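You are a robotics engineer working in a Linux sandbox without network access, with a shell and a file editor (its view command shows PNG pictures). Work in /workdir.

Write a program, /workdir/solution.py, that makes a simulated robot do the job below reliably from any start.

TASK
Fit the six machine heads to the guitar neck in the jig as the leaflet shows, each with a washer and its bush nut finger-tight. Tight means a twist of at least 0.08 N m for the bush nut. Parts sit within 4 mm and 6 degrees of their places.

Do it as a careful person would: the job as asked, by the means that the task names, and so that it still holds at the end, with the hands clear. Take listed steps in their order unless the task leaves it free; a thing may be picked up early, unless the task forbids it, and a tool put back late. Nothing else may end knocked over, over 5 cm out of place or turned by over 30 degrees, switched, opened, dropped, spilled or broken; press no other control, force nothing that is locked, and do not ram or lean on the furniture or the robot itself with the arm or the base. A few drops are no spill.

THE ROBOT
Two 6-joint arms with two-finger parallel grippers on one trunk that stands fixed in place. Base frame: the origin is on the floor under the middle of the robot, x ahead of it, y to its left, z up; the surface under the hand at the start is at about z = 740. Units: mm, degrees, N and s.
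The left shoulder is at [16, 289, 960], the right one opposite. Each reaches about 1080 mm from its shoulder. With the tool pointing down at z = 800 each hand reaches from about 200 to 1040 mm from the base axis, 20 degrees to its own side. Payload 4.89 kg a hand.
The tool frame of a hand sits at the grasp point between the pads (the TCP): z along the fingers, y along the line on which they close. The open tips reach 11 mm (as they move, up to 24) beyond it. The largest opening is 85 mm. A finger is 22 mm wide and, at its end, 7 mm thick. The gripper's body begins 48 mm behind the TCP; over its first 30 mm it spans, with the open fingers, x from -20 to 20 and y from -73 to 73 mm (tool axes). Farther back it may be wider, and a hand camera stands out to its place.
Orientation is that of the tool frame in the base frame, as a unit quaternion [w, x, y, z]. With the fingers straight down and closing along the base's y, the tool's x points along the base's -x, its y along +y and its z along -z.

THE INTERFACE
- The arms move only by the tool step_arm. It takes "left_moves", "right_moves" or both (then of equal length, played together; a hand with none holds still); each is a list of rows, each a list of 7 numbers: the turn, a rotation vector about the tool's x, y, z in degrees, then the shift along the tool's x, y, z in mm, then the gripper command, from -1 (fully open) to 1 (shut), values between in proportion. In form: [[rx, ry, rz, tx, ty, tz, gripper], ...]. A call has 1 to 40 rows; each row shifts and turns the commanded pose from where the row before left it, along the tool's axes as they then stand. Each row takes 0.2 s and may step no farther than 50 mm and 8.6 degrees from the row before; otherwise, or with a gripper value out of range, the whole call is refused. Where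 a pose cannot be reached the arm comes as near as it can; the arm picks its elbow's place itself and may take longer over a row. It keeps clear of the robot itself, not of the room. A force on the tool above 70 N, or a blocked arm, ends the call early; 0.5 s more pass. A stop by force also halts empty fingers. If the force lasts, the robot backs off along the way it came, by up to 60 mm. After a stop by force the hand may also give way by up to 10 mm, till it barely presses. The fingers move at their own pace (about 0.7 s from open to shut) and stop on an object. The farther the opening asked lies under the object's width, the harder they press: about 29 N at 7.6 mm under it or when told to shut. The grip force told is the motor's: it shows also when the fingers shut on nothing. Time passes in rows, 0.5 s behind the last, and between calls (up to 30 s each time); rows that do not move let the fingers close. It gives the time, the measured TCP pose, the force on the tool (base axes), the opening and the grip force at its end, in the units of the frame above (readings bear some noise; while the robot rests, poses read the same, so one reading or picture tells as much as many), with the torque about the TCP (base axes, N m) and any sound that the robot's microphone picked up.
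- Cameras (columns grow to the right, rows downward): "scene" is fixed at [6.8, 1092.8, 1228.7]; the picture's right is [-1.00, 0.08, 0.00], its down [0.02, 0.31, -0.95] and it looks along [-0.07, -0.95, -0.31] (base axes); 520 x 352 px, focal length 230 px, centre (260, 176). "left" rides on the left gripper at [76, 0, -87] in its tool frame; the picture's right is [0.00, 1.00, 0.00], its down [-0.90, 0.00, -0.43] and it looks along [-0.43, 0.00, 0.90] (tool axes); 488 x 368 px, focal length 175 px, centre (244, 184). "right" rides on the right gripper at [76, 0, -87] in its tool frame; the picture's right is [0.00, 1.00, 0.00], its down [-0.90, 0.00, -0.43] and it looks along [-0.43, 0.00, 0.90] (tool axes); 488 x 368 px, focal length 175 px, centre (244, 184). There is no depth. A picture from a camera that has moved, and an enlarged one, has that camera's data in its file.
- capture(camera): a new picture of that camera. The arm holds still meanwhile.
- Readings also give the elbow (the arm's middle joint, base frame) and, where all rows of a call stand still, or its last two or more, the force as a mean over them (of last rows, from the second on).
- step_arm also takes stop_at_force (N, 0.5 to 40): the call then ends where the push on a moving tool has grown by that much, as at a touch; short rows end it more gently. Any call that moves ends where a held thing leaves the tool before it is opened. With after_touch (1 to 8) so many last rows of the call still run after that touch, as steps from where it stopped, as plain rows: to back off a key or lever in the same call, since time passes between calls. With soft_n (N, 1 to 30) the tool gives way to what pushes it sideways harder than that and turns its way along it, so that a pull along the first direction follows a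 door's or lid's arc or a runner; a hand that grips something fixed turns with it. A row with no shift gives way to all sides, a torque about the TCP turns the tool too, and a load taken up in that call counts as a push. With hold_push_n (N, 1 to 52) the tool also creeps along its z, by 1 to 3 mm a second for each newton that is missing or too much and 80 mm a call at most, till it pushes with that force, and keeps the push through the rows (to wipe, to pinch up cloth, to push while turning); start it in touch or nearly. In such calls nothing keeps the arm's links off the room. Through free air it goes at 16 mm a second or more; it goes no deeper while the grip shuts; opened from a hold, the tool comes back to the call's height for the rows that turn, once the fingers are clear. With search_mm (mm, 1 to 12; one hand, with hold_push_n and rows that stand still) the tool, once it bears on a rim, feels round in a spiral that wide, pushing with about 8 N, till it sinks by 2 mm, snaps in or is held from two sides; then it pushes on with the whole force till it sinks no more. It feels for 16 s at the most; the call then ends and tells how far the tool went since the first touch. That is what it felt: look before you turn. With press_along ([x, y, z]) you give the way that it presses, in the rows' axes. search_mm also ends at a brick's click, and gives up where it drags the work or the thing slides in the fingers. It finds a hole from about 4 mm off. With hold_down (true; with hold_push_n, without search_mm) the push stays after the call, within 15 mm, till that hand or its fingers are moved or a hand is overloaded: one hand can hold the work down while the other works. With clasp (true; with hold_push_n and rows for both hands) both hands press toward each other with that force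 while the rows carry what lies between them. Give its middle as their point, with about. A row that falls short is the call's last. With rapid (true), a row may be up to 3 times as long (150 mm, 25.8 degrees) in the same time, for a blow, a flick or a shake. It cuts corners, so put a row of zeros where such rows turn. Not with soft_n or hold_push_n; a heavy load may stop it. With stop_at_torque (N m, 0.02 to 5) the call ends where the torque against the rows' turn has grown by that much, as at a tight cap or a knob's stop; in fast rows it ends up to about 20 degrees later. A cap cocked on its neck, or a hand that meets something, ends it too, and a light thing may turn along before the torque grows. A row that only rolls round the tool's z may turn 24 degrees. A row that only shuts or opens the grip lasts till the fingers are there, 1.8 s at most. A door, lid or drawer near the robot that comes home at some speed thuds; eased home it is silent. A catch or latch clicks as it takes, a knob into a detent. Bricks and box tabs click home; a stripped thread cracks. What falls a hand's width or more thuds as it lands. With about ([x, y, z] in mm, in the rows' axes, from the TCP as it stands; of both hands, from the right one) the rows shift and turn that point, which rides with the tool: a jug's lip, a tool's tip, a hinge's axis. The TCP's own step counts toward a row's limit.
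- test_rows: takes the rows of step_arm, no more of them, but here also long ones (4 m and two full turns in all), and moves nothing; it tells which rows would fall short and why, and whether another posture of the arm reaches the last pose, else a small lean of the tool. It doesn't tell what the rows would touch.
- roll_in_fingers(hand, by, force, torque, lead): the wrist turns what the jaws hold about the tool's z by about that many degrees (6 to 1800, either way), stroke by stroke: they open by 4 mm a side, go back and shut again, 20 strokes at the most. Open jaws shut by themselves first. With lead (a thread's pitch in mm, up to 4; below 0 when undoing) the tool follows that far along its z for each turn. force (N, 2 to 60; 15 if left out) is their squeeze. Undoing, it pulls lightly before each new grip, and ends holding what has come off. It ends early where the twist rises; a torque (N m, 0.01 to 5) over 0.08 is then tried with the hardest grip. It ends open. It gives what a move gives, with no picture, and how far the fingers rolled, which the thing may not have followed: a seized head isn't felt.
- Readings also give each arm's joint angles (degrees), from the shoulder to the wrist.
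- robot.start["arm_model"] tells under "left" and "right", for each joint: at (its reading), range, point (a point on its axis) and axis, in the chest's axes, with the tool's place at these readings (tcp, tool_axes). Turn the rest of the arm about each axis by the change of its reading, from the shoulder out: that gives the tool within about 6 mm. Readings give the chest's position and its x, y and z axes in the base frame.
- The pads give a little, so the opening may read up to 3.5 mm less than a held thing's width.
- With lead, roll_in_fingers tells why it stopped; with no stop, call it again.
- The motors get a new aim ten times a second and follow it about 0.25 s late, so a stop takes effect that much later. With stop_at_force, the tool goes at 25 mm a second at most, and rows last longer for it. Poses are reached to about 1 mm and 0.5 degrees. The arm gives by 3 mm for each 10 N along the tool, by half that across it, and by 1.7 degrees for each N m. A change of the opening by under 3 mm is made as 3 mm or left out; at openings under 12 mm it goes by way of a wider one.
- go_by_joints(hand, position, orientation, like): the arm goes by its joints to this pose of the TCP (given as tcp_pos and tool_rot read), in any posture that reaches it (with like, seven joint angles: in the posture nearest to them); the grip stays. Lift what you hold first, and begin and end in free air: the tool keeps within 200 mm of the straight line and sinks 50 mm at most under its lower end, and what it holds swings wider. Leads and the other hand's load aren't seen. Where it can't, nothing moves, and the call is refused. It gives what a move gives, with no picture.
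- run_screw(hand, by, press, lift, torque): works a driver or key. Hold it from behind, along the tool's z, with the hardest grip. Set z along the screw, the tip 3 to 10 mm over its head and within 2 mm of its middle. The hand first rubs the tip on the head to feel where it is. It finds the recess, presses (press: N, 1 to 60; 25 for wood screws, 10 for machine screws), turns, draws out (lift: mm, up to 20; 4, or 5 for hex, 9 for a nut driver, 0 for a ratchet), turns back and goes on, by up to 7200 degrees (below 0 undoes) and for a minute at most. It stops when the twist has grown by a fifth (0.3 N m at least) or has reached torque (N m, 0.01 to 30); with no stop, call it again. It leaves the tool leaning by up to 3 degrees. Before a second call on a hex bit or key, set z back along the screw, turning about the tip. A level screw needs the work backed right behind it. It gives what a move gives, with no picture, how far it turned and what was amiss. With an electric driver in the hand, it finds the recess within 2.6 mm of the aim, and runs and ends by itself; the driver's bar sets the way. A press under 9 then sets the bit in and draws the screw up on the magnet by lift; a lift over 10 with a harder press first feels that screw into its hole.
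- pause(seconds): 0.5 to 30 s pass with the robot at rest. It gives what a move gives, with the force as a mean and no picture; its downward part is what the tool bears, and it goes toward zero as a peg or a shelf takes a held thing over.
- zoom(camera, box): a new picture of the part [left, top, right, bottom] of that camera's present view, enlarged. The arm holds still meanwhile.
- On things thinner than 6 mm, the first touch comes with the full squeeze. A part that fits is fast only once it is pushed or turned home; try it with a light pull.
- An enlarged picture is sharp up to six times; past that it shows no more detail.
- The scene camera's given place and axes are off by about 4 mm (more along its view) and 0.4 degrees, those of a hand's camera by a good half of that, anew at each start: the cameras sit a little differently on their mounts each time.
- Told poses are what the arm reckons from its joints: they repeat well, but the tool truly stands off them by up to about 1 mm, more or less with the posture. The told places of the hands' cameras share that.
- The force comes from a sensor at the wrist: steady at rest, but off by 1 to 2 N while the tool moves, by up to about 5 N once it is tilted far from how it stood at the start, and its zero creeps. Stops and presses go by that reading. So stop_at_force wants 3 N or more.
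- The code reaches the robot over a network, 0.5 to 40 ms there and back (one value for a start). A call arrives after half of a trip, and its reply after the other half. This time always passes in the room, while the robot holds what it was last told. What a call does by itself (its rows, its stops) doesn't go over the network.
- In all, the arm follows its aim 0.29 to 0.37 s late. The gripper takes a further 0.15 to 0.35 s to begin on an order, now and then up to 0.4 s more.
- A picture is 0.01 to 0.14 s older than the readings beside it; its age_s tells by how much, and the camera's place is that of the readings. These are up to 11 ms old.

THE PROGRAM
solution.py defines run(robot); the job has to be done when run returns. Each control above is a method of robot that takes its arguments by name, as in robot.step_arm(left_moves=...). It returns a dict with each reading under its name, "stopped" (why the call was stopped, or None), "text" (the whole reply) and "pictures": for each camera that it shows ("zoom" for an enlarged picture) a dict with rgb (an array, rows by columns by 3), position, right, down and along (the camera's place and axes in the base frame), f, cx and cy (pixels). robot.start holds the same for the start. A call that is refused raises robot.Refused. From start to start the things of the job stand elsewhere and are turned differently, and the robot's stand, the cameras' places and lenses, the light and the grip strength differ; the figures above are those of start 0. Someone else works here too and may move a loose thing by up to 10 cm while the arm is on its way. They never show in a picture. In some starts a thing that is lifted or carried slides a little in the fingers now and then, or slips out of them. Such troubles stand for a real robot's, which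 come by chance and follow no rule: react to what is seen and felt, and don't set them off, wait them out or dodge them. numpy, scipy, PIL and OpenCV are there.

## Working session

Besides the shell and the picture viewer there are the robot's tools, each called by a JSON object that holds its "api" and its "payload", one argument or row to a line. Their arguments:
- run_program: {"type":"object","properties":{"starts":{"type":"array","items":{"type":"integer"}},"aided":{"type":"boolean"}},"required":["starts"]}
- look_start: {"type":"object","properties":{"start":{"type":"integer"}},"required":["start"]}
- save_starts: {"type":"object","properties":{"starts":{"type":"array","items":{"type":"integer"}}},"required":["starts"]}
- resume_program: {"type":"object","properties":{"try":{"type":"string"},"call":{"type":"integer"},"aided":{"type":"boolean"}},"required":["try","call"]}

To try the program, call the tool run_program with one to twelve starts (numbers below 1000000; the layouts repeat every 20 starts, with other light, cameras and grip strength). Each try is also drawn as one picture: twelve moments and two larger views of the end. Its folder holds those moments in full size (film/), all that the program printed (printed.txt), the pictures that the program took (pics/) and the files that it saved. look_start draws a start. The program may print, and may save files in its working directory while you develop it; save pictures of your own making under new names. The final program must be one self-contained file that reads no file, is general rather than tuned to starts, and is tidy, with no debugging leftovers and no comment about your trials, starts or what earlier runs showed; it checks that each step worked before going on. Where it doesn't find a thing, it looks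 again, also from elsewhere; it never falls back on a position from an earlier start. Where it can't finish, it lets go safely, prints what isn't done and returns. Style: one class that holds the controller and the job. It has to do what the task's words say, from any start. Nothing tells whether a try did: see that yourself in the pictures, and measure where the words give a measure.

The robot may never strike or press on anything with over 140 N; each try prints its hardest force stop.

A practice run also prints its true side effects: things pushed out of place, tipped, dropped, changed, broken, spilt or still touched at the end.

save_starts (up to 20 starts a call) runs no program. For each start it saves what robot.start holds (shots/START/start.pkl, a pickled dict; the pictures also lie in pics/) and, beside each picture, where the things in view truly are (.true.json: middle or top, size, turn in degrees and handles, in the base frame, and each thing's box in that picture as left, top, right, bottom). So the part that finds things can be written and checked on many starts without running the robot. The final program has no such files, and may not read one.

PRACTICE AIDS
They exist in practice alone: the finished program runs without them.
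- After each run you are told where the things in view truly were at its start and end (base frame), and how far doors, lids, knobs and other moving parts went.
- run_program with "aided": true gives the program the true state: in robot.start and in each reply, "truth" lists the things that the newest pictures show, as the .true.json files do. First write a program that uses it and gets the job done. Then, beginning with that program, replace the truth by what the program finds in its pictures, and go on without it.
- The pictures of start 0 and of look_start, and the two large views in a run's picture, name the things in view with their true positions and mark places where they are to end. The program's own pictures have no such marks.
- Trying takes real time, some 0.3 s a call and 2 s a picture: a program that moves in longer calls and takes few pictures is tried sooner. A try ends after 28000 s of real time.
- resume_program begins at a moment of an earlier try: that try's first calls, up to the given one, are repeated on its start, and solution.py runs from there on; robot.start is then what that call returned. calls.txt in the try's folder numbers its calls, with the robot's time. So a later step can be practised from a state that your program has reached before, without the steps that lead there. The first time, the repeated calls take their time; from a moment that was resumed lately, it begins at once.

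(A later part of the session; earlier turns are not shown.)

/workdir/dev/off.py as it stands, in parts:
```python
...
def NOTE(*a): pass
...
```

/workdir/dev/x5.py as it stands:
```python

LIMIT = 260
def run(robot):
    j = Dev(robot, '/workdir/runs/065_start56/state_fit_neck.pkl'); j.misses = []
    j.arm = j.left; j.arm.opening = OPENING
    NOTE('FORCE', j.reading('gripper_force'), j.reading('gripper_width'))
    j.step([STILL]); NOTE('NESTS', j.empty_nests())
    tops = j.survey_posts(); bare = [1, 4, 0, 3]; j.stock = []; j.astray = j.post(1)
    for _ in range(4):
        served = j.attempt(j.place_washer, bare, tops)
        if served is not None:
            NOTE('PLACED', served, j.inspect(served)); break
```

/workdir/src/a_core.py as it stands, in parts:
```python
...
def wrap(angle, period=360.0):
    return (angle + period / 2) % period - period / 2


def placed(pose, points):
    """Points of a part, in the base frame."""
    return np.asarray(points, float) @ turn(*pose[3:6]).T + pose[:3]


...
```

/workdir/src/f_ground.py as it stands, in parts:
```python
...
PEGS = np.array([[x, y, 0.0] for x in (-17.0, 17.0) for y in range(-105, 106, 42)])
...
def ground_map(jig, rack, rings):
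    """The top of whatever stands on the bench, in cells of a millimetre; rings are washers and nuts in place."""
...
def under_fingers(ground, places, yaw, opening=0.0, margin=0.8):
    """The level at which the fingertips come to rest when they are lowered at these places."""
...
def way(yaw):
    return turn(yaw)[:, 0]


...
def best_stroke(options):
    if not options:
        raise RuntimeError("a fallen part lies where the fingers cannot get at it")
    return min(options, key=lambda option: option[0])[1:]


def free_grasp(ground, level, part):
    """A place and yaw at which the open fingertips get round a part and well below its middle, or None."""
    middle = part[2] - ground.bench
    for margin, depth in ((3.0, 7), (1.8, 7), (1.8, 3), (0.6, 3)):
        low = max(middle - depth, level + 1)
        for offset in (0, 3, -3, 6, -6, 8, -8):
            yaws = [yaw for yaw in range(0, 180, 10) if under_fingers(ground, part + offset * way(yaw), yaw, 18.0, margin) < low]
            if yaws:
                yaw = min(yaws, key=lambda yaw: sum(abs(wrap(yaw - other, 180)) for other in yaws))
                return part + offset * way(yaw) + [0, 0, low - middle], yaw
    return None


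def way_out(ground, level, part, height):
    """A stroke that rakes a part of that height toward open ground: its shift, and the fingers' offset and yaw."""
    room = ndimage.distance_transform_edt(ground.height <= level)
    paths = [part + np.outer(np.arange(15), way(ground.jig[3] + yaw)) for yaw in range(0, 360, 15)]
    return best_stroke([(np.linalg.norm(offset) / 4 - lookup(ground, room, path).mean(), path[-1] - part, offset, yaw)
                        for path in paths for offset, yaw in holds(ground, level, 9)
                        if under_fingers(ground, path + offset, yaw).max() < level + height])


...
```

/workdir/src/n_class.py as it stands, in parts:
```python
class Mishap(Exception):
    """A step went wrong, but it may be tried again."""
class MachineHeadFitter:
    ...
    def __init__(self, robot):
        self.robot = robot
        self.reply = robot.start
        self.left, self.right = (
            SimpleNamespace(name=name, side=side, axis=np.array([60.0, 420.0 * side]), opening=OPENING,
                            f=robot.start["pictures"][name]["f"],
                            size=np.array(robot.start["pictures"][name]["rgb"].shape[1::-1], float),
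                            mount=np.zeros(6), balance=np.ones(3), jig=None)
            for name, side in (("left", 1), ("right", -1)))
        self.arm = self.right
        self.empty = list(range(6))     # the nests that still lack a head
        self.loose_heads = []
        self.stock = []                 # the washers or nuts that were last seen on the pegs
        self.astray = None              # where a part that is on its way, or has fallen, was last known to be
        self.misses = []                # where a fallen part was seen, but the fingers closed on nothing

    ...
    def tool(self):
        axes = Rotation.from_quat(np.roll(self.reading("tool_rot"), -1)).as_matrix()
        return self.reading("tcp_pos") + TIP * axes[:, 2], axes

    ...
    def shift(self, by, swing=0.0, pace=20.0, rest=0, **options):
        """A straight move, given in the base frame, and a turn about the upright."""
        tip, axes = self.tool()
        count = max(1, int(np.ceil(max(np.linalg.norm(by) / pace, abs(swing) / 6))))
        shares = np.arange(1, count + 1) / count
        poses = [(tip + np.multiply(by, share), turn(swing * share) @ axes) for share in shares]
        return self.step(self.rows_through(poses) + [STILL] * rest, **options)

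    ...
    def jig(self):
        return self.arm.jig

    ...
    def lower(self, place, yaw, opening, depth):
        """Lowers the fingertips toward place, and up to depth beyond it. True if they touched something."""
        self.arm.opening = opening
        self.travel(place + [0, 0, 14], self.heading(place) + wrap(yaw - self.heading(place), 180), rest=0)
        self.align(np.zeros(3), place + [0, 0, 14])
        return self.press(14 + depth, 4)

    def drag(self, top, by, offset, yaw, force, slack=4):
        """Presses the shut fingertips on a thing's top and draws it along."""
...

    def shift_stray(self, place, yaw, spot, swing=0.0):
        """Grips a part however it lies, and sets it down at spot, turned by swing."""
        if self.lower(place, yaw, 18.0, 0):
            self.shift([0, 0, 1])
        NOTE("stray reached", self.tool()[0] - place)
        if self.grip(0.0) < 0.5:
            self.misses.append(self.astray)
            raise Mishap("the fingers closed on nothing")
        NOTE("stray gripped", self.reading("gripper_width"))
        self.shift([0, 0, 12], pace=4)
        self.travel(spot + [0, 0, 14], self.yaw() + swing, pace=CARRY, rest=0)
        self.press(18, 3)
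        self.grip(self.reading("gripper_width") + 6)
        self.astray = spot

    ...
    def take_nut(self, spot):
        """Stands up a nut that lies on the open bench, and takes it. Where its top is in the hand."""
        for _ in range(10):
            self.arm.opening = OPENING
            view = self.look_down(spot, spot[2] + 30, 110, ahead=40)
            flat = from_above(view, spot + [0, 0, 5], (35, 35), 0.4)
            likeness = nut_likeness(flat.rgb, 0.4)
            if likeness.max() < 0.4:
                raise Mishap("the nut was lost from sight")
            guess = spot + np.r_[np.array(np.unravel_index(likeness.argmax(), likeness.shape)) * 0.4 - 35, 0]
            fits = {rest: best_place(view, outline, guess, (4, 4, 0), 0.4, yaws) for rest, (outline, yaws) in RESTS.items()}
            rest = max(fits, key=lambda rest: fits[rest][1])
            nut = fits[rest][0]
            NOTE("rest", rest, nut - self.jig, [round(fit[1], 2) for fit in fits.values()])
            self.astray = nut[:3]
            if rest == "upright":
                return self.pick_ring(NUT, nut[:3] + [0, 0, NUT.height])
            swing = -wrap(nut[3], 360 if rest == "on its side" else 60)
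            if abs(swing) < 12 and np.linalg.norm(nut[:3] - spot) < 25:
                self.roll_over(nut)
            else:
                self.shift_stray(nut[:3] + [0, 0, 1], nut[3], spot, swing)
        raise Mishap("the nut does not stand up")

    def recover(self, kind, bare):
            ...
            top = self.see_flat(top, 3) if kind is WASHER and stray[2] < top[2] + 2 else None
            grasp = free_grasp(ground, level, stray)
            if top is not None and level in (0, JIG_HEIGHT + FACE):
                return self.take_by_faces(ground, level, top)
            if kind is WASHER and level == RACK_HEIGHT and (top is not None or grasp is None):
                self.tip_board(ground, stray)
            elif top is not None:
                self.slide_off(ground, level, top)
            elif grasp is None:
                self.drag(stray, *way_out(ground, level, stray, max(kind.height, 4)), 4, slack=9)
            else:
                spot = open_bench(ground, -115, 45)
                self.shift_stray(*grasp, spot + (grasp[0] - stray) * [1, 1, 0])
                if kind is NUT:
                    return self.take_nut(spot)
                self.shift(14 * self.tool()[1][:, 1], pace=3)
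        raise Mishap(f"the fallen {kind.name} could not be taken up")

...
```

```bash
cd /workdir && sed -n 480,885p src/n_class.py
```

```text
            self.press(35, 3, pace=3)
            self.grip(30.0)
            self.straighten()
        raise Mishap("the head does not stand up")

    def recover_head(self):
        """Finds a head that is astray, and puts it first among the loose ones once it stands level."""
        everywhere = placed(self.jig, [(x, y, 0) for y in (0, -190, -380, -570) for x in (0, -130)])
        last, self.astray = self.astray, None
        key = self.find_key(everywhere if last is None else [last])
        if key is None and last is None:
            raise RuntimeError(f"{len(self.empty)} machine heads were not found")
        if key is None:
            return
        self.use(self.right if self.distance(self.right, key) < REACH else self.left)
        view = self.look_down(key, self.clear + 15, 150)
        level = [head for head in self.standing(view, key, (25, 25), 1) if np.linalg.norm(placed(head, KEY) - key) < 3
                 and post_top(view, head[:3] + [0, 0, HEAD_HEIGHT], 1.6)[1] > 0.45]
        NOTE("STRAY", "head", key - self.jig[:3], len(level))
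        if not level:
            spot = placed(self.jig, (0, -170, 0))
            self.move_by_key(key, spot)
            level = [self.stand_up(spot)]
        self.loose_heads.insert(0, level[0])
        self.astray = None

    # Step 3: the neck.

    def find_neck(self):
        """The neck's pose from its frets and dots."""
        for x, y in ((130, -250), (60, -120), (130, -380)):
            spot = placed(self.jig, (x, y, 38))
            view = self.look_down(spot, spot[2] + 140, 560, ahead=70)
            flat, cells = plan(view, np.log(view.rgb[..., 1] + 20), spot, (220, 300), 1.5)
            score, middle = best_matches(flat, cells, fingerboard_pattern, (60, 145), range(-16, 17))[0]
            NOTE("neck", score, middle)
            if score > 0.4:
                neck = np.r_[placed(middle, -BALANCE), middle[3:]]
                return fit_fingerboard(view, neck, (-400, -120), (3, 2, 1.5))[0]
        raise RuntimeError("the neck was not found")

    def see_fingerboard(self, neck):
        """The neck's pose from the stretch round the hand."""
        view = self.look(placed(neck, BALANCE - [0, 45, 0]), 190)
        seen, met = fit_fingerboard(view, neck, (BALANCE[1] - 100, BALANCE[1] + 20), (5, 3, 2, 1, 0.8))
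        NOTE("fingerboard", (seen - self.jig).round(1), np.abs(seen - neck).max(), met)
        if met < 0.6:
            raise Mishap("the fingerboard is not where it was expected")
        return seen

    def carried(self, pose, before):
        """Where a part is that has ridden with the hand since the tool stood at before."""
        tip, axes = self.tool()
        swing = axes @ before[1].T
        angles = Rotation.from_matrix(swing @ turn(*pose[3:])).as_euler("ZYX", degrees=True)
        return np.r_[tip + swing @ (pose[:3] - before[0]), angles]

    def pick_neck(self, neck):
        """Grips the neck at its balance point. Its pose."""
        self.arm.opening = 66.0
        self.travel(placed(neck, BALANCE) + [0, 0, 10], neck[3] + 90, self.clear + 10, rest=3)
        neck = self.see_fingerboard(neck)
        grasp = placed(neck, BALANCE) - [0, 0, 23]
        self.move((grasp + [0, 0, 25], neck[3] + 90), (grasp, neck[3] + 90), pace=12, rest=0)
        self.align(np.zeros(3), grasp)
        if not 42 < self.grip(0.0) < 52:
            raise Mishap("the neck was not gripped")
        return neck

    def steer_neck(self, neck, rise):
        """Holds the neck over its place, rise above it, true to what the hand can do. Its pose."""
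        for _ in range(6):
            lean = abs(BALANCE[1] * np.radians(neck[5]))
            miss = placed(self.jig, BALANCE + [0, 0, FACE + rise + lean]) - placed(neck, BALANCE)
            swing = wrap(self.jig[3] - neck[3])
            if np.abs(miss[:2]).max() < 0.65 and abs(miss[2]) < 2 and abs(swing) < 0.27:
                break
            before = self.tool()
            self.shift(miss.round(), round(swing * 2) / 2, pace=15, rest=4)
            neck = self.see_fingerboard(self.carried(neck, before))
        return neck

    def seat_neck(self, neck):
        """Lifts the neck and lowers it over the posts. True if it then lies in its place."""
        on_posts = np.linalg.norm(neck[:2] - self.jig[:2]) < 3 and neck[2] < self.jig[2] + FACE + 10
        neck = self.pick_neck(neck)
        before = self.tool()
        self.shift([0, 0, 12 if on_posts else 40], pace=6, rest=3)
        neck = self.see_fingerboard(self.carried(neck, before))
        if not on_posts:
            neck = self.steer_neck(neck, 36)
            before = self.tool()
            self.shift([0, 0, -22], pace=3, rest=3)
            neck = self.see_fingerboard(self.carried(neck, before))
        self.steer_neck(neck, 13)
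        self.press(24, 9)
        self.grip(66.0)
        self.shift([0, 0, 32], rest=3)
        neck = self.see_fingerboard(np.r_[placed(self.jig, (0, 0, FACE)), self.jig[3:]])
        heel = placed(neck, HEEL) - placed(self.jig, HEEL + [0, 0, FACE])
        return abs(neck[2] - self.jig[2] - FACE - 1) < 2 and abs(heel[2] - 0.5) < 2.5

    def fit_neck(self):
        for _ in range(4):
            neck = self.find_neck()
            ends = (placed(neck, BALANCE), placed(self.jig, BALANCE))
            self.use(min(self.left, self.right, key=lambda arm: max(self.distance(arm, end) for end in ends)))
            if self.attempt(self.seat_neck, neck):
                return
        raise RuntimeError("the neck is not seated")

    # Step 4: the washers. The left hand reaches all posts and the whole peg board.

    def survey_posts(self):
        view = self.look_down(self.jig[:3] + [0, 0, HEAD_HEIGHT], self.clear + 15, 135)
        found = [post_top(view, self.post(index), 2) for index in range(6)]
        NOTE("posts", np.array([(top - self.post(i))[:2] for i, (top, _) in enumerate(found)]).ravel(), np.array([score for _, score in found]))
        if min(met for _, met in found) < 0.4:
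            raise RuntimeError("a post does not stand through its hole")
        return [top for top, _ in found]

    def survey_rack(self, kind):
        """The peg board's pose. Takes stock of the washers or nuts on it."""
        for x, y in ((-135, -10), (-120, -150), (-120, 130)):
            spot = placed(self.jig, (x, y, RACK_HEIGHT - JIG_HEIGHT))
            view = self.look_down(spot, spot[2] + 120, 430)
            rack, score = rack_in(view, spot)
            if score > 0.5 and abs(rack[1] - spot[1]) < 80:
                found = [ring for score, ring in rings_in(view, kind, np.r_[rack[:2], self.bench + PEG_HEIGHT], (90, 140), 12)
                         if score > 0.65 and np.linalg.norm((placed(rack, PEGS) - ring)[:, :2], axis=1).min() < 5]
                self.stock = sorted(found, key=lambda ring: ring[1])
                NOTE("rack", rack - self.jig, score, kind.name, len(found))
                return rack
        raise RuntimeError("the peg board was not found")

    def pick_ring(self, kind, ring):
        """Lifts a washer off its peg, or a nut that stands upright. Where its top is in the hand."""
        self.arm.opening = kind.width + 8
        self.travel(ring + [0, 0, 10], 0)
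        view = self.look(ring, 70)
        ring, met = best_place(view, kind.outline, rings_in(view, kind, ring, (22, 22), 1)[0][1], (1, 1, 0), 0.3, kind.yaws)
        if met < 0.75:
            raise Mishap(f"the {kind.name} has been moved")
        grasp, yaw = ring[:3] - [0, 0, kind.bite], ring[3]
        if not self.move((grasp + [0, 0, 8], yaw), (grasp, yaw), pace=6, rest=0, stop_at_force=8):
            raise Mishap("the fingers met something")
        self.align(np.zeros(3), grasp)
        width = self.grip(kind.squeeze)
        point = self.in_hand(ring) * [1, 0, 1]
        self.astray = ring[:3]
        if abs(width - kind.width) > 1.2:
            raise Mishap(f"the {kind.name} was not gripped")
        self.shift([0, 0, 12], pace=4)
        return point

    def next_ring(self, kind, bare):
        """The top of the next washer or nut on the pegs, or None if a fallen one has to be fetched first."""
        if not self.stock:
            self.survey_rack(kind)
        if self.stock and (self.astray is None or len(self.stock) >= len(bare)):
            return self.stock.pop(0)
        return None

    def bring(self, kind, point, top):
        """Carries a washer or nut to just above a post's top. Where it then is in the hand."""
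        above = top + [0, 0, kind.height + 3]
        self.travel(above - DOWN @ point, 0, pace=CARRY)
        view = self.look(self.in_base(point), 50)
        seen = best_place(view, kind.outline, self.in_base(point), (5, 0.5, 0), 0.3, [self.yaw()])[0]
        NOTE("held", self.in_hand(seen) - point, self.reading("gripper_width"))
        if not self.holding():
            raise Mishap(f"the {kind.name} has slipped")
        if abs(self.in_hand(seen)[0] - point[0]) > 0.7:
            point = self.in_hand(seen) * [1, 0, 1]
        self.align(point, above)
        self.trim(point, above)
        return point

    def inspect(self, index):
        """From straight above: a post's top, and the offset of its washer or None if none lies there."""
        view = self.look_down(self.post(index), self.clear, 50)
        top = post_top(view, self.post(index), 2)[0]
        level = np.r_[top[:2], self.jig[2] + FACE + WASHER.height]
        washer, score = best_place(view, circle(7.5), level, (2.4, 2.4, 0), 0.3)
        NOTE("inspect", index, (washer[:3] - level)[:2], score)
        return top, washer[:3] - level if score > 0.6 else None

    def sweep(self, top):
        """With the fingertips round a post and down on the face, brushes its washer to the middle."""
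        spot = np.r_[top[:2], self.jig[2] + FACE + 0.7]
        self.align(np.zeros(3), spot, within=0.8)
        self.trim(np.zeros(3), spot)
        self.shift([0, 0, round(self.jig[2] + FACE - 0.5 - self.tool()[0][2])])
        self.grip(13.0)
        self.grip(20.0)

    def centre_washer(self, index, within=0.65):
        """Sweeps a washer until a nut's sleeve will pass through it. The post's top."""
        for _ in range(4):
            top, offset = self.inspect(index)
            if offset is None:
                raise Mishap("no washer lies round the post")
            if np.linalg.norm(offset) < within:
                break
            across = np.degrees(np.arctan2(offset[1], offset[0])) + 90
            self.arm.opening = 20.0
            self.travel(np.r_[top[:2], self.jig[2] + FACE + 1], wrap(across, 180), pace=25, rest=0)
            self.sweep(top)
            within = max(within, 0.65)
        return top

    def place_washer(self, bare, tops):
        """Puts a washer over one of the bare posts. That post, or None if no washer was taken."""
        ring = self.next_ring(WASHER, bare)
        index = bare[-1 if ring is None else 0]
        if ring is None:
            point = self.recover(WASHER, bare)
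            if point is None:
                return None
            self.hook(point, tops[index])
        else:
            self.bring(WASHER, self.pick_ring(WASHER, ring), tops[index])
            self.shift([0, 0, self.jig[2] + FACE + 0.7 - self.tool()[0][2]], pace=3, stop_at_force=4)
            self.grip(20.0)
            self.sweep(tops[index])
        return index

    def fit_washers(self):
        """The posts at the headstock's end come last, as only they can take a washer that is held by its faces."""
        self.use(self.left)
        bare, tops = [2, 5, 1, 4, 0, 3], self.survey_posts()
        for _ in range(13):
            served = self.attempt(self.place_washer, bare, tops)
            for index in bare[:] if served is None else [served]:
                if self.inspect(index)[1] is not None:
                    bare.remove(index)
                    self.astray = None
            if not bare:
                return
        raise RuntimeError(f"{len(bare)} washers are not on their posts")

    # Step 5: the bush nuts.

    def place_nut(self, index, bare):
        """Slides a nut down a post and lets it go at the start of the thread. True if one was taken."""
        top = self.centre_washer(index)
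        ring = self.next_ring(NUT, bare)
        point = self.recover(NUT, bare) if ring is None else self.pick_ring(NUT, ring)
        if point is None:
            return False
        point = self.bring(NUT, point, top)
        self.press(17, 3)
        for _ in range(2):
            if self.in_base(point)[2] > top[2] + 5:
                self.step([STILL], hold_push_n=4, search_mm=2)
                NOTE("searched", self.in_base(point) - top)
        if self.in_base(point)[2] > top[2] + 5:
            raise Mishap("the nut does not go over its post")
        self.grip(17.0)
        return True

    def see_nut(self, index):
        """From beside a post: the place and yaw of its nut's top face, and how plainly it is seen."""
        if np.linalg.norm(self.tool()[0] - self.post(index)) > 15:
            self.arm.opening = 20.0
            self.travel(self.post(index) + [0, 0, 3], 0)
        view = self.look(self.post(index) - [0, 0, 6], 50)
        top = post_top(view, self.post(index), 2)[0]
        nut, met = best_place(view, NUT.outline, top - [0, 0, 5], (0, 0, 4), 0.3, NUT.yaws)
        NOTE("nut", index, nut[2] - self.jig[2], met)
        return nut, met

    def roll(self, angle, opening, **options):
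        """Sets the opening, then turns the hand about its own axis; a positive angle screws in."""
        self.arm.opening = opening
        turned = np.linspace(0, angle, int(np.ceil(abs(angle) / 23.5)) + 1).round(1)
        return self.step([STILL] + [[0, 0, part, 0, 0, 0] for part in np.diff(turned)], **options)

    def straddle(self, nut):
        """Puts the open fingers beside a nut's flats, with the wrist wound back. The stroke that this leaves."""
        spot = np.r_[nut[:2], self.jig[2] + FACE + 2.7]
        heading = self.heading(spot)
        wound = WRIST - (heading + WRIST - nut[3]) % 60
        self.arm.opening = 17.0
        self.move((spot, self.yaw()), pace=15, rest=0)
        self.roll(wrap(self.yaw() - heading) - wound, 17.0)
        self.align(np.zeros(3), spot)
        self.trim(np.zeros(3), spot)
        return (wound + WRIST) // 60 * 60

    def run_down(self, angle, stroke):
        """Spins the nut in by about that angle. False if it stuck before."""
        spot = self.tool()[0]
        while angle > 0:
            self.align(np.zeros(3), spot, within=0.9)
            part = min(stroke, np.ceil(angle / 60) * 60)
            if not self.roll(part, 8.0, stop_at_torque=0.1):
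                NOTE("stuck", angle, self.yaw(), self.reading("torque"))
                self.grip(17.0)
                return False
            angle -= part
            self.roll(-part if angle > 0 else min(0, stroke - part - 170), 17.0)
        return True

    def tighten(self):
        """True if the nut took the twist."""
        self.reply = self.robot.roll_in_fingers(hand=self.arm.name, by=720, force=15, torque=TWIST, lead=PITCH)
        self.arm.opening = 18.0
        return "torque asked" in (self.reply["stopped"] or "")

    def screw(self, index):
        """Screws a nut down onto its washer. True once it is there and tight."""
        stuck = tight = swept = False
        for _ in range(8):
            nut, met = self.see_nut(index)
            if met < 0.46:
                raise Mishap("no nut is seen on the post")
            rise = nut[2] - self.jig[2] - SEATED
            if tight and rise < 0.8:
                return True
            if (stuck or tight) and rise >= 0.8:
                self.straddle(nut)
                self.roll(120, 17.0)
                self.roll(-120, 0.0)
                self.grip(17.0)
            if (stuck or tight) and rise >= 0.8 or rise > THREAD + 0.3 and not swept:
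                self.centre_washer(index, within=0.0)
                stuck, tight, swept = False, False, True
                continue
            stroke = self.straddle(nut)
            stuck = not self.run_down(rise / PITCH * 360 - 150, stroke)
            tight = not stuck and self.tighten()
        return False

    def fit_nuts(self):
        bare, self.stock, self.astray = list(range(6)), [], None
        for _ in range(13):
            started = self.attempt(self.place_nut, bare[0], bare)
            for index in bare[:1] if started else bare[:]:
                if not started and self.see_nut(index)[1] < 0.55:
                    continue
                if any(self.attempt(self.screw, index) for _ in range(3)):
                    bare.remove(index)
                    self.astray = None
                elif self.see_nut(index)[1] > 0.55:
                    raise RuntimeError("a bush nut does not screw home")
            if not bare:
                return
        raise RuntimeError(f"{len(bare)} bush nuts are not on their posts")

    # A washer or nut that has slipped from the fingers.

    def sight(self, likeness, spot, rise, half):
        """The parts of that likeness round spot, seen from three sides, each with its score."""
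        views = []
        for offset in ((0, -65, 0), (0, 65, 0), (-75, 0, 0)):
            self.hover(spot + offset, self.clear + rise, 0, 0)
            views.append(self.look(spot, 2.8 * half[1]))
        return sightings(views, likeness, spot, half, 0.3 * half[0], 0.25 + half[0] / 250)

    def find_stray(self, kind, spots, bare):
        """A map of the ground, and the middle of a part that is on no peg or post; None if there is none."""
        self.arm.opening = OPENING
        rack = self.survey_rack(kind)
        pegs, served = placed(rack, PEGS), placed(self.jig, np.delete(GRID, bare, axis=0))
        ground = ground_map(self.jig, rack, [*self.stock, *served, *(pegs[6:] if kind is WASHER else [])])

        def at_home(point):
            return np.linalg.norm((np.vstack([pegs, served]) - point)[:, :2], axis=1).min() < 4

        def likely(seen, least):
            """A sighting counts for less by a fixture, whose edges may have made it, or where the fingers found nothing."""
            return [point for score, point in seen if not at_home(point) and score > least + 0.12 * by_fixture(ground, point)
                    + 0.08 * sum(np.linalg.norm(point - miss) < 4 for miss in self.misses)]

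        for spot in spots:
            seen = self.sight(LIKENESS[kind.name], np.r_[spot[:2], self.bench + 20], 30, (80, 110))
            NOTE("sighted", [(round(float(score), 2), (point - self.jig[:3]).round(1)) for score, point in seen if not at_home(point)][:4])
            for point in likely(seen, 0.4)[:3]:
                close = self.sight(LIKENESS[kind.name], point, 0, (20, 20))
                NOTE("close", [(round(float(score), 2), (point - self.jig[:3]).round(1)) for score, point in close][:3])
                for stray in likely(close, 0.43):
                    self.astray = stray
                    return ground, stray
        return None

    def lower(self, place, yaw, opening, depth):
        """Lowers the fingertips toward place, and up to depth beyond it. True if they touched something."""
        self.arm.opening = opening
        self.travel(place + [0, 0, 14], self.heading(place) + wrap(yaw - self.heading(place), 180), rest=0)
        self.align(np.zeros(3), place + [0, 0, 14])
        return self.press(14 + depth, 4)

    def drag(self, top, by, offset, yaw, force, slack=4):
        """Presses the shut fingertips on a thing's top and draws it along."""
        if not self.lower(top + offset, yaw, 0.0, slack) or self.tool()[0][2] > top[2] + slack:
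            NOTE("touch", self.tool()[0] - top - offset)
            raise Mishap("the fingers did not land at the height expected")
        self.step([STILL], hold_push_n=force)
        self.shift(by, pace=5, hold_push_n=force)
        self.shift([0, 0, 8], pace=4)

    def widen_gap(self, ground, stray, least):
        """Draws the peg board back if it stands less than least from the jig, level with a fallen part. True if it did."""
        along = within(ground.rack, stray)[1]
        gap = -JIG_EDGE - within(self.jig, placed(ground.rack, (RACK_HALF[0], along, 0)))[0]
```

```bash
cd /workdir && sed -n 1,75p src/a_core.py && python - <<'E'
import re
p='src/f_ground.py'; s=open(p).read()
s=s.replace('''        raise RuntimeError("a fallen part lies where the fingers cannot get at it")''','''        raise Mishap("a fallen part lies where the fingers cannot get at it")''')
old=s[s.index('def free_grasp'):s.index('def way_out')]
new='''def free_grasp(ground, level, part):
    """An offset and yaw at which the open fingertips get down beside a part and well below its middle, or None."""
    middle = part[2] - ground.bench
    for margin, depth, reach in ((3.0, 7, 9), (1.8, 7, 9), (1.8, 3, 9), (1.8, 7, 13), (0.6, 3, 13)):
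        low = max(middle - depth, level + 1)
        for offset in sorted(range(-reach + 1, reach, 2), key=abs):
            yaws = [yaw for yaw in ground.jig[3] + np.arange(0, 180, 10)
                    if under_fingers(ground, part + offset * way(yaw), yaw, 20.0, margin) < low]
            if yaws:
                yaw = min(yaws, key=lambda yaw: sum(abs(wrap(yaw - other, 180)) for other in yaws))
                return offset * way(yaw) + [0, 0, low - middle], yaw
    return None


'''
s=s.replace(old,new); open(p,'w').write(s)
p='src/n_class.py'; s=open(p).read()
s=s.replace('''    def shift_stray(self, place, yaw, spot, swing=0.0):
        """Grips a part however it lies, and sets it down at spot, turned by swing."""
        if self.lower(place, yaw, 18.0, 0):
            self.shift([0, 0, 1])
        NOTE("stray reached", self.tool()[0] - place)
''','''    def shift_stray(self, part, offset, yaw, spot, swing=0.0):
        """Grips a part however it lies, as near to the pads' middle as there is room, and sets it down at spot."""
        if self.lower(part + offset, yaw, 20.0, 0):
            self.shift([0, 0, 1])
        aside = offset * [1, 1, 0]
        if np.linalg.norm(aside) > 7:
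            self.shift(-aside / 2, pace=0.7, stop_at_force=3)
        spot = spot + (self.tool()[0] - part) * [1, 1, 0]
        NOTE("stray reached", self.tool()[0] - part, offset)
''')
s=s.replace("self.shift_stray(nut[:3] + [0, 0, 1], nut[3], spot, swing)","self.shift_stray(nut[:3], np.array([0, 0, 1.0]), nut[3], spot, swing)")
s=s.replace("self.shift_stray(*grasp, spot + (grasp[0] - stray) * [1, 1, 0])","self.shift_stray(stray, *grasp, spot)")
s=s.replace('''            elif grasp is None:
                self.drag(stray''','''            elif grasp is None:
                self.misses.append(stray)
                self.drag(stray''')
s=s.replace("# where a fallen part was seen, but the fingers closed on nothing","# where a fallen part was seen, but could not be gripped")
open(p,'w').write(s)
E
cat dev/off.py | head -30
```

```text
"""Fits six machine heads to a guitar neck in its jig, in the leaflet's order:
heads into the nests, the neck over their posts, the washers, the bush nuts.

Lengths are mm and angles degrees. A part's pose is [x, y, z, yaw, pitch, roll].
"""
from contextlib import suppress
from types import SimpleNamespace

import cv2
import numpy as np
from scipy import ndimage
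from scipy.spatial.transform import Rotation

# The hand.
DOWN = np.diag([-1.0, 1.0, -1.0])
CAMERA_PLACE = np.array([75.7, 0.0, -86.3])
CAMERA_AXES = np.array([[0.0, -0.9028, -0.43], [1.0, 0.0, 0.0], [0.0, -0.43, 0.9028]])
TIP = 24.4                  # the nearly shut fingertips, beyond the TCP
FINGER = ((11, 6.5, 0), (7.5, 12.5, 5.5), (14, 22, 33))     # half width, thickness and height of its pad, back and joint
OPENING = 85.0
STILL = [0.0] * 6
CARRY = 15.0                # a row's length with a washer or nut in the fingers
REACH = 885.0               # from an arm's upright axis, with the fingers down near the bench
WRIST = 162.0               # the wrist's turn either way

# The jig, from the middle of its nests; the neck's holes lie on the same grid.
BENCH = 740.0
JIG_HEIGHT = 12.0
GRID = np.array([[x, y, 0.0] for x in (26.0, -26.0) for y in (43.0, 0.0, -43.0)])

# A machine head, from the foot of its post's axis.
HEAD_HEIGHT = 38.0
KEY = np.array([-29.85, 6.0, 6.5])


def turn(yaw, pitch=0.0, roll=0.0):
    return Rotation.from_euler("ZYX", [yaw, pitch, roll], degrees=True).as_matrix()


def wrap(angle, period=360.0):
    return (angle + period / 2) % period - period / 2


def placed(pose, points):
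    """Points of a part, in the base frame."""
    return np.asarray(points, float) @ turn(*pose[3:6]).T + pose[:3]


def solve(residual, start, pull, scales):
    """Robust least squares; pull holds each unknown toward its starting value."""
    x = np.array(start, float)
    hold = np.asarray(pull, float) ** 2 + 1e-6
    for scale in scales:
        r = residual(x)
        slope = np.column_stack([(residual(x + 1e-3 * e) - r) / 1e-3 for e in np.eye(len(x))])
        weighted = slope.T / (1 + (r / scale) ** 2) ** 2
        x -= np.linalg.solve(weighted @ slope + np.diag(hold), weighted @ r + hold * (x - start))
    return x


# Pictures. A view has rgb, its camera's place and axes, f and the principal point.

def remounted(view, mount):
    """The view with its camera shifted and turned by the mount's error."""
    tilt = Rotation.from_rotvec(mount[3:], degrees=True).as_matrix()
    return SimpleNamespace(**{**vars(view), "place": view.told_place + view.told_axes @ mount[:3],
                              "axes": view.told_axes @ tilt})


def project(view, points):
    q = (np.asarray(points, float) - view.place) @ view.axes
    return view.f * q[..., :2] / np.maximum(q[..., 2:], 1.0) + view.centre


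def rays(view, pixels):
import sys,pickle,json,glob,os
sys.path.insert(0,'/workdir/tmp')
from mont import mont
for _f in sorted(glob.glob('/workdir/src/[a-m]_*.py')): exec(open(_f).read())
np.set_printoptions(precision=3,suppress=True,linewidth=200)
def mkview(p,tcp=None,mount=np.zeros(6),gain=1):
    U,_,Vt=np.linalg.svd(np.column_stack([p['right'],p['down'],p['along']])); A=U@Vt
    place=np.array(p['position'],float) if tcp is None else np.array(tcp)+A@CAMERA_AXES.T@CAMERA_PLACE
    return remounted(SimpleNamespace(rgb=(p['rgb']*gain).astype(np.float32),f=p['f'],centre=np.array([p['cx'],p['cy']])-0.5,told_place=place,told_axes=A),mount)
def loadv(f,mount=np.zeros(6)):
    p,t=pickle.load(open(f,'rb')); return mkview(p,t[0],mount)
def draw(view,outline,pose,s=1,im=None,col=(0,0,255)):
    if im is None: im=cv2.resize(np.clip(view.rgb[...,::-1],0,255).astype(np.uint8),None,fx=s,fy=s,interpolation=cv2.INTER_CUBIC)
    eye=(view.place-pose[:3])@turn(*pose[3:]); facing=((eye[:2]-outline[:,:2])*outline[:,2:4]).sum(1)>0
    P=np.column_stack([outline[:,:2],np.where(facing,outline[:,4],outline[:,5])])
    for u in project(view,placed(pose,P)): cv2.circle(im,tuple(int(a) for a in ((u+.5)*s)),1 if s>1 else 0,col,-1)
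    return im
def NOTE(*a): pass
def lv(f):
    d=pickle.load(open(f,'rb')); d['rgb']=(cv2.imdecode(d['rgb'],-1)*d['balance']).astype(np.float32); return SimpleNamespace(**d)
def u8(v,name=''):
    im=np.ascontiguousarray(np.clip(v.rgb[...,::-1],0,255).astype(np.uint8)); cv2.putText(im,name,(4,14),0,0.5,(0,255,255),1); return im
```

```bash
cd /workdir && sed -i 's/yaw, 20.0, margin) < low/yaw, 18.0, margin) < low/' src/f_ground.py && sed -i 's/self.lower(part + offset, yaw, 20.0, 0)/self.lower(part + offset, yaw, 18.0, 0)/' src/n_class.py && cat > tmp/t1.py <<'E'
exec(open('/workdir/dev/off.py').read())
import time
for jy in (0,-4,7):
  jig=np.array([650,20,752,jy,0,0.]); rack=np.r_[placed(jig,(-128.5,-17,-4)),jy-4,0,0]
  pegs=placed(rack,PEGS)
  g=ground_map(jig,rack,[*pegs[:3],*pegs[6:]])
  for p in ((-67.3,31.5,-5.25),(-66,31.5,-5),(-69,10,-6),(-67,49,-5),(-67.3,-100,-5.2),(67,20,-5),(-80,20,-8)):
    part=placed(jig,p); t=time.time(); r=free_grasp(g,0,part); print(jy,p,r,round(time.time()-t,2))
E
python tmp/t1.py && ./mk.sh dev/x5.py
```

```text
0 (-67.3, 31.5, -5.25) (array([-12.  ,   0.  ,  -5.75]), np.float64(0.0)) 0.3
0 (-66, 31.5, -5) (array([-12.,   0.,  -6.]), np.float64(0.0)) 0.28
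0 (-69, 10, -6) (array([-10.,   0.,  -5.]), np.float64(0.0)) 0.28
0 (-67, 49, -5) (array([-12.,   0.,  -6.]), np.float64(0.0)) 0.3
0 (-67.3, -100, -5.2) (array([-12. ,   0. ,  -5.8]), np.float64(0.0)) 0.3
0 (67, 20, -5) (array([12.,  0., -6.]), np.float64(0.0)) 0.31
0 (-80, 20, -8) (array([ 0.,  0., -3.]), np.float64(0.0)) 0.01
-4 (-67.3, 31.5, -5.25) (array([-11.971,   0.837,  -5.75 ]), np.float64(-4.0)) 0.3
-4 (-66, 31.5, -5) (array([-11.971,   0.837,  -6.   ]), np.float64(-4.0)) 0.29
-4 (-69, 10, -6) (array([-9.976,  0.698, -5.   ]), np.float64(-4.0)) 0.27
-4 (-67, 49, -5) (array([-11.971,   0.837,  -6.   ]), np.float64(-4.0)) 0.29
-4 (-67.3, -100, -5.2) (array([-11.971,   0.837,  -5.8  ]), np.float64(-4.0)) 0.28
-4 (67, 20, -5) (array([11.971, -0.837, -6.   ]), np.float64(-4.0)) 0.29
-4 (-80, 20, -8) (array([ 0.,  0., -3.]), np.float64(-4.0)) 0.01
7 (-67.3, 31.5, -5.25) (array([-11.911,  -1.462,  -5.75 ]), np.float64(7.0)) 0.28
7 (-66, 31.5, -5) (array([-11.911,  -1.462,  -6.   ]), np.float64(7.0)) 0.28
7 (-69, 10, -6) (array([-9.925, -1.219, -5.   ]), np.float64(7.0)) 0.27
7 (-67, 49, -5) (array([-11.911,  -1.462,  -6.   ]), np.float64(7.0)) 0.27
7 (-67.3, -100, -5.2) (array([-11.911,  -1.462,  -5.8  ]), np.float64(7.0)) 0.28
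7 (67, 20, -5) (array([11.911,  1.462, -6.   ]), np.float64(7.0)) 0.29
7 (-80, 20, -8) (array([ 0.,  0., -3.]), np.float64(7.0)) 0.01
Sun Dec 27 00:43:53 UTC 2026
```

{"api": "resume_program", "payload": {
  "try": "065_start56",
  "call": 194
}}

```text
start 56: the program ran to its end; ended at 706 s after 231 calls; force stops 1, the hardest at 70 N; side effects: none; picture: runs/067_start56/film.png
truly, at the start (base frame, mm): guitar neck middle [781.0, -99.0, 779.0], turned -90.0 degrees; machine head middle [478.0, -79.0, 759.0], turned 71.0 degrees; washer middle [459.0, 196.0, 757.0], turned -94.0 degrees; machine head middle [486.0, -157.0, 759.0], turned 99.0 degrees; washer middle [456.0, 154.0, 757.0], turned -94.0 degrees; machine head middle [499.0, -299.0, 759.0], turned 144.0 degrees; washer middle [453.0, 112.0, 757.0], turned -94.0 degrees; machine head middle [431.0, -290.0, 759.0], turned 66.0 degrees; washer middle [450.0, 70.0, 757.0], turned -94.0 degrees; machine head middle [448.0, -427.0, 759.0], turned 166.0 degrees; washer middle [447.0, 28.0, 757.0], turned -94.0 degrees; machine head middle [504.0, -383.0, 759.0], turned -5.0 degrees; washer middle [444.0, -14.0, 757.0], turned -94.0 degrees; bush nut middle [493.0, 193.0, 753.0], turned -94.0 degrees; bush nut middle [490.0, 151.0, 753.0], turned -94.0 degrees; bush nut middle [487.0, 109.0, 753.0], turned -94.0 degrees
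truly, at the end (base frame, mm): guitar neck middle [597.0, -130.0, 777.0], turned -90.0 degrees; machine head middle [558.0, 108.0, 771.0], turned 90.0 degrees; washer middle [459.0, 196.0, 757.0], turned -94.0 degrees; machine head middle [558.0, 151.0, 771.0], turned 90.0 degrees; washer middle [456.0, 154.0, 757.0], turned -94.0 degrees; machine head middle [558.0, 65.0, 771.0], turned 90.0 degrees; washer middle [453.0, 112.0, 757.0], turned -94.0 degrees; machine head middle [636.0, 148.0, 771.0], turned -90.0 degrees; washer middle [571.0, 149.0, 778.0], turned 3.0 degrees; machine head middle [636.0, 62.0, 771.0], turned -90.0 degrees; washer middle [571.0, 64.0, 778.0], turned -96.0 degrees; machine head middle [636.0, 105.0, 771.0], turned -90.0 degrees; washer middle [623.0, 63.0, 778.0], turned -94.0 degrees; bush nut middle [493.0, 193.0, 753.0], turned -94.0 degrees; bush nut middle [490.0, 151.0, 753.0], turned -94.0 degrees; bush nut middle [487.0, 109.0, 753.0], turned -94.0 degrees
[337.1 #131] FORCE 0.1 85.2
[340.2 #134] NESTS [3, 4, 5]
[443.0 #212] STRAY washer [-67.11  31.29  -5.75] 0.0
[483.9 #235] STRAY washer [-107.74  175.85  -11.25] 0.0
[517.6 #252] MISHAP place_washer the washer could not be slid to an edge [-69.62 138.61  52.  ] 0.0
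[540.8 #270] STRAY washer [-123.28  158.55  -10.5 ] 0.0
[706.4 #362] PLACED 3 (array([571.2 , 149.53, 790.1 ]), array([-0.3 ,  0.07,  0.  ]))
```

```bash
cd /workdir && cat runs/067_start56/log.txt | cut -c1-220 | tail -60; grep -n -i "force\|stop" runs/067_start56/calls.txt | head -20
```

```text
[621.9 #311] slide [-5.43  0.01  0.  ] [0. 0. 0.] 179.89
[621.9 #312] TEXT step_arm stops so far: 1, the hardest at 70 N
[623.9 #313] TEXT step_arm stops so far: 1, the hardest at 70 N
[626.8 #314] TEXT step_arm stops so far: 1, the hardest at 70 N
[627.7 #315] TEXT step_arm stops so far: 1, the hardest at 70 N
[628.8 #316] TEXT step_arm stops so far: 1, the hardest at 70 N
[629.9 #317] TEXT step_arm stops so far: 1, the hardest at 70 N
[632.4 #318] flat [-190.06   93.6   -10.8 ] [2.2 0.3 0. ] 0.99
[632.4 #318] slide [-3.01  0.01  0.  ] [0. 0. 0.] 179.89
[632.4 #319] TEXT step_arm stops so far: 1, the hardest at 70 N
[634.5 #320] TEXT step_arm stops so far: 1, the hardest at 70 N
[637.4 #321] TEXT step_arm stops so far: 1, the hardest at 70 N
[638.3 #322] TEXT step_arm stops so far: 1, the hardest at 70 N
[639.2 #323] TEXT step_arm stops so far: 1, the hardest at 70 N
[640.3 #324] TEXT step_arm stops so far: 1, the hardest at 70 N
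[642.8 #325] flat [-191.42   93.71  -10.8 ] [1.2 0.1 0. ] 0.98
[642.8 #325] slide [-1.65  0.    0.  ] [0. 0. 0.] 179.89
[642.8 #326] TEXT step_arm stops so far: 1, the hardest at 70 N
[644.8 #327] TEXT step_arm stops so far: 1, the hardest at 70 N
[645.7 #328] TEXT step_arm stops so far: 1, the hardest at 70 N
[648.7 #329] TEXT step_arm stops so far: 1, the hardest at 70 N
[649.6 #330] TEXT step_arm stops so far: 1, the hardest at 70 N
[650.5 #331] TEXT step_arm stops so far: 1, the hardest at 70 N
[651.5 #332] TEXT step_arm stops so far: 1, the hardest at 70 N
[654.0 #333] flat [-191.62   93.61  -10.8 ] [ 1.2 -0.1  0. ] 0.99
[654.0 #333] slide [-1.45  0.    0.  ] [0. 0. 0.] 179.89
[654.0 #334] TEXT step_arm stops so far: 1, the hardest at 70 N
[656.0 #335] TEXT step_arm stops so far: 1, the hardest at 70 N
[659.0 #336] TEXT step_arm stops so far: 1, the hardest at 70 N
[659.9 #337] TEXT step_arm stops so far: 1, the hardest at 70 N
[660.8 #338] TEXT step_arm stops so far: 1, the hardest at 70 N
[661.9 #339] TEXT step_arm stops so far: 1, the hardest at 70 N
[664.4 #340] flat [-191.95   93.61  -10.8 ] [0.9 0.  0. ] 0.99
[664.4 #341] TEXT step_arm stops so far: 1, the hardest at 70 N
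[665.9 #342] TEXT step_arm stops so far: 1, the hardest at 70 N
[669.4 #343] TEXT step_arm stops so far: 1, the hardest at 70 N
[671.1 #344] TEXT step_arm stops so far: 1, the hardest at 70 N
[673.2 #344] faces [-0.05  0.16 -0.28] [-0.1 -0.2 -1.5]
[673.2 #345] TEXT step_arm stops so far: 1, the hardest at 70 N
[674.7 #345] pinched 1.2 15.1 [-0.3 -0.4 -1.7]
[674.7 #346] TEXT step_arm stops so far: 1, the hardest at 70 N
[676.2 #346] lifted 1.2 14.8
[676.2 #347] TEXT step_arm stops so far: 1, the hardest at 70 N
[678.1 #348] TEXT step_arm stops so far: 1, the hardest at 70 N
[679.0 #349] TEXT step_arm stops so far: 1, the hardest at 70 N
[682.5 #350] TEXT step_arm stops so far: 1, the hardest at 70 N
[685.8 #351] TEXT step_arm stops so far: 1, the hardest at 70 N
[687.7 #352] TEXT step_arm stops so far: 1, the hardest at 70 N
[688.6 #353] TEXT step_arm stops so far: 1, the hardest at 70 N
[691.0 #353] hook [ 0.16  0.05 -3.95] [0.5 0.1 2.5]
[691.0 #354] TEXT step_arm stops so far: 1, the hardest at 70 N
[692.6 #355] TEXT step_arm stops so far: 1, the hardest at 70 N
[694.1 #356] TEXT step_arm stops so far: 1, the hardest at 70 N
[695.2 #357] TEXT step_arm stops so far: 1, the hardest at 70 N
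[698.3 #358] TEXT step_arm stops so far: 1, the hardest at 70 N
[700.2 #359] TEXT step_arm stops so far: 1, the hardest at 70 N
[701.1 #360] TEXT step_arm stops so far: 1, the hardest at 70 N
[704.3 #361] TEXT step_arm stops so far: 1, the hardest at 70 N
[706.4 #362] inspect 3 [-0.3   0.07] 0.99
[706.4 #362] PLACED 3 (array([571.2 , 149.53, 790.1 ]), array([-0.3 ,  0.07,  0.  ]))
```

```bash
cd /workdir && grep -v "stops so far" runs/067_start56/log.txt | cut -c1-250 | head -60; grep -n -m3 "stops so far" runs/067_start56/log.txt;  grep -n -m3 "stops so far" runs/065_start56/log.txt; cat dev/hook.py
```

```text
[337.1 #131] FORCE 0.1 85.2
[340.2 #134] nests [(0.79, 0.1), (0.83, 0.4), (0.81, 0.4), (0.43, 1.8), (0.45, 1.8), (0.47, 1.7)]
[340.2 #134] NESTS [3, 4, 5]
[341.8 #136] posts [-0.1  -0.15 -0.2   0.25 -0.15 -0.4   0.3  -0.45  0.4  -0.45  0.25 -0.25] [0.83 0.96 0.78 0.95 0.94 0.83]
[344.4 #138] rack [-128.43  -16.89   -4.     -4.03   -0.      0.  ] 0.74 washer 3
[346.3 #140] rack [-128.51  -16.96   -4.     -4.01   -0.      0.  ] 0.74 washer 3
[354.0 #146] sighted [(0.51, array([-25.2,  -0.4,  26.2])), (0.5, array([26. , 42.3, 27.5])), (0.49, array([-11.9, -82.9,  26.2])), (0.42, array([-25.2,  43.4,  26.5]))]
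[363.5 #152] close [(0.36, array([-25.7,  -0.2,  27.5]))]
[371.1 #158] close [(0.36, array([25.8, 42.7, 28. ])), (0.22, array([45.1, 28.5, 28.5]))]
[378.9 #164] close [(0.22, array([-14.9, -98. ,  20.2]))]
[385.9 #170] sighted [(0.53, array([26.6, 42.6, 25.8])), (0.5, array([-53.1,  76.8,   1.5])), (0.48, array([-26.1,  41.9,  28.2])), (0.43, array([53. , 76.2,  2.2]))]
[394.7 #176] close [(0.36, array([25.8, 42.7, 28.5])), (0.24, array([46.3, 31.8, 19.8]))]
[401.8 #182] close [(0.37, array([-25.5,   0.3,  28.2])), (0.21, array([-46. ,  18.1,  27. ]))]
[409.3 #188] close [(0.36, array([25.7,  0.1, 28. ])), (0.26, array([46.2,  0.3, 19.2])), (0.26, array([ 46.3, -10.5,  19.2]))]
[416.9 #194] sighted [(0.55, array([26.7,  0.7, 26. ])), (0.49, array([32. , 56.1, -9.8])), (0.44, array([53.1, 77.2,  1.5])), (0.43, array([56.9, 33.2,  7.5]))]
[426.6 #200] close [(0.37, array([25.6,  0.2, 28.8])), (0.24, array([ 46.4, -10.8,  20. ]))]
[434.0 #206] sighted [(0.72, array([-67.8,  31.5,  -5.2])), (0.51, array([-63.5, -37.7,   2.2])), (0.47, array([-63.6,   5.3,   2.5])), (0.46, array([-53.1,  76.4,   1.2]))]
[443.0 #212] close [(0.51, array([-67.1,  31.3,  -5.8])), (0.34, array([-63.3,  49.5,  -7.5])), (0.15, array([-47.2,  49.7, -11.2]))]
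[443.0 #212] STRAY washer [-67.11  31.29  -5.75] 0.0
[451.0 #215] stray reached [-8.77  0.82 -5.35] [-12.     0.02  -5.25]
[452.3 #216] stray gripped 13.5
[467.6 #223] rack [-128.51  -17.02   -4.     -4.02   -0.      0.  ] 0.74 washer 3
[475.1 #229] sighted [(0.94, array([-107.5,  175.4,  -11.2])), (0.42, array([-141.8,  109.7,   -7.2])), (0.42, array([-192.7,  284.6,  -13.8])), (0.41, array([-69.2,  77.5,   6.8]))]
[483.9 #235] close [(0.95, array([-107.7,  175.9,  -11.2]))]
[483.9 #235] STRAY washer [-107.74  175.85  -11.25] 0.0
[486.7 #237] flat [-107.74  175.95  -10.8 ] [0.  0.1 0. ] 0.98
[488.5 #239] TEXT test_rows left hand would fall short: row 3 (row 3: the arm would meet the robot's body; short by 62.0 mm and 2.0 degrees; another posture of the arm reaches the last pose)
[488.5 #240] TEXT test_rows left hand would fall short: row 3 (row 3: the arm would meet the robot's body; short by 10.0 mm and 0.0 degrees; another posture of the arm reaches the last pose)
[488.5 #241] TEXT test_rows every row is in reach
[496.7 #245] edge [-194.97   93.84  -12.  ]
[496.7 #245] slide [-44.63 -44.46   0.  ] [2.51 3.   0.  ] -0.11
[512.0 #249] STOP step_arm stopped in row 8 (left hand): the force on the tool passed its limit at 70 N (the readings are from after the stop); the commanded pose is now the measured one
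[517.6 #252] flat [-130.98  150.06  -10.8 ] [14.7 11.9  0. ] 0.07
[517.6 #252] MISHAP place_washer the washer could not be slid to an edge [-69.62 138.61  52.  ] 0.0
[522.1 #256] rack [-128.66  -17.01   -4.     -4.01   -0.      0.  ] 0.74 washer 3
[524.1 #258] rack [-128.93  -16.95   -4.     -3.99   -0.      0.  ] 0.74 washer 3
[531.4 #264] sighted [(0.82, array([-123.1,  158.4,  -10.5])), (0.46, array([-134.6,  110.1,   30.2])), (0.43, array([-141.4,  109.7,   -7.2])), (0.42, array([-54.4,  90.3, -10.8]))]
[540.8 #270] close [(0.94, array([-123.3,  158.5,  -10.5]))]
[540.8 #270] STRAY washer [-123.28  158.55  -10.5 ] 0.0
[543.2 #272] flat [-122.98  158.45  -10.8 ] [ 0.3 -0.1  0. ] 0.98
[545.0 #274] TEXT test_rows left hand would fall short: row 3, 4 (row 3: the arm would meet the robot's body; short by 62.0 mm and 3.0 degrees; another posture of the arm reaches the last pose)
[545.0 #275] TEXT test_rows left hand would fall short: row 3 (row 3: the arm would meet the robot's body; short by 14.0 mm and 0.0 degrees; another posture of the arm reaches the last pose)
[545.0 #276] TEXT test_rows every row is in reach
[553.1 #280] edge [-195.07   93.84  -12.  ]
[553.1 #280] slide [-43.92 -43.76   0.  ] [2.51 3.   0.  ] -0.11
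[575.7 #287] flat [-161.62  116.25  -10.8 ] [-1.3 -5.   0. ] 0.98
[575.7 #287] slide [-13.54 -23.36   0.  ] [0.01 3.   0.  ] -0.11
[592.1 #295] flat [-172.03   95.4   -10.8 ] [ 1.1 -1.   0. ] 0.99
[592.1 #295] slide [-6.76 -1.8   0.  ] [0. 0. 0.] -0.11
[611.2 #304] flat [-177.68   93.67  -10.8 ] [ 0.1 -0.2  0. ] 0.99
[611.2 #304] slide [-12.89   0.02   0.  ] [0. 0. 0.] 179.89
[621.9 #311] flat [-187.64   93.29  -10.8 ] [ 1.  -0.4  0. ] 0.99
[621.9 #311] slide [-5.43  0.01  0.  ] [0. 0. 0.] 179.89
[632.4 #318] flat [-190.06   93.6   -10.8 ] [2.2 0.3 0. ] 0.99
[632.4 #318] slide [-3.01  0.01  0.  ] [0. 0. 0.] 179.89
[642.8 #325] flat [-191.42   93.71  -10.8 ] [1.2 0.1 0. ] 0.98
[642.8 #325] slide [-1.65  0.    0.  ] [0. 0. 0.] 179.89
[654.0 #333] flat [-191.62   93.61  -10.8 ] [ 1.2 -0.1  0. ] 0.99
[654.0 #333] slide [-1.45  0.    0.  ] [0. 0. 0.] 179.89
[664.4 #340] flat [-191.95   93.61  -10.8 ] [0.9 0.  0. ] 0.99
33:[512.0 #249] TEXT step_arm stops so far: 1, the hardest at 70 N
34:[514.1 #250] TEXT step_arm stops so far: 1, the hardest at 70 N
35:[515.1 #251] TEXT step_arm stops so far: 1, the hardest at 70 N


import pickle, time, sys
np.set_printoptions(precision=2, suppress=True, linewidth=200)
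_J = [None]
def NOTE(*a):
    j = _J[0]
    line = ['[%s #%s]' % ((j.reply['time'], j.calls) if j else ('', '')), *[round(float(x), 2) if isinstance(x, (float, np.floating)) else x for x in a]]
    with open('log.txt', 'a') as f: print(*line, file=f)
    if str(a[0]).isupper() and a[0] not in ('STATE', 'TEXT', 'STOP'): print(*line)

class Spy:
    def __init__(s, r, job): s._r = r; s._j = job; s._n = 0
    def __getattr__(s, n):
        a = getattr(s._r, n)
        if n in ('start', 'Refused'): return a
        def f(**k):
            out = a(**k); s._j.calls += 1; s.n = getattr(s, '_n', 0) + 1; s._n = s.n
            if s._n > globals().get('LIMIT', 1500): raise SystemExit('call limit')
            if out.get('stopped') and 'as much as was asked' not in out['stopped']: NOTE('STOP', n, out['stopped'])
            extra = [l for l in out['text'].split('\n') if not l.startswith(('time', 'left_', 'right_', 'chest', 'right joints', 'left joints', 'stopped'))]
            if extra and n not in ('zoom', 'capture'): NOTE('TEXT', n, ' | '.join(extra))
            return out
        return f

class Dev(MachineHeadFitter):
    def __init__(s, robot, state=None):
        s.calls = 0
        if 'right' not in robot.start.get('pictures', {}) or 'left' not in robot.start['pictures']:
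            robot.start['pictures'] = {h: dict(f=175.1, rgb=np.zeros((368, 488, 3))) for h in ('left', 'right')}
        super().__init__(Spy(robot, s)); _J[0] = s
        if state: s.__dict__.update(pickle.load(open(state, 'rb')))
    def view_of(s, picture):
        v = super().view_of(picture)
        who = sys._getframe(2).f_code.co_name
        if who == 'look_down': who = sys._getframe(3).f_code.co_name
        d = dict(vars(v)); d['rgb'] = cv2.imencode('.png', picture['rgb'])[1]; d['balance'] = s.arm.balance; d['tool'] = s.tool(); d['jig'] = s.jig
        pickle.dump(d, open('v%03d_%s.pkl' % (s.calls, who), 'wb'))
        return v
    def save(s, name):
        s.step([STILL])
        NOTE('STATE', name)
        pickle.dump({k: v for k, v in s.__dict__.items() if k not in ('robot', 'reply')}, open('state_%s.pkl' % name, 'wb'))

def NOTE_STATE(j, name): j.save(name)
```

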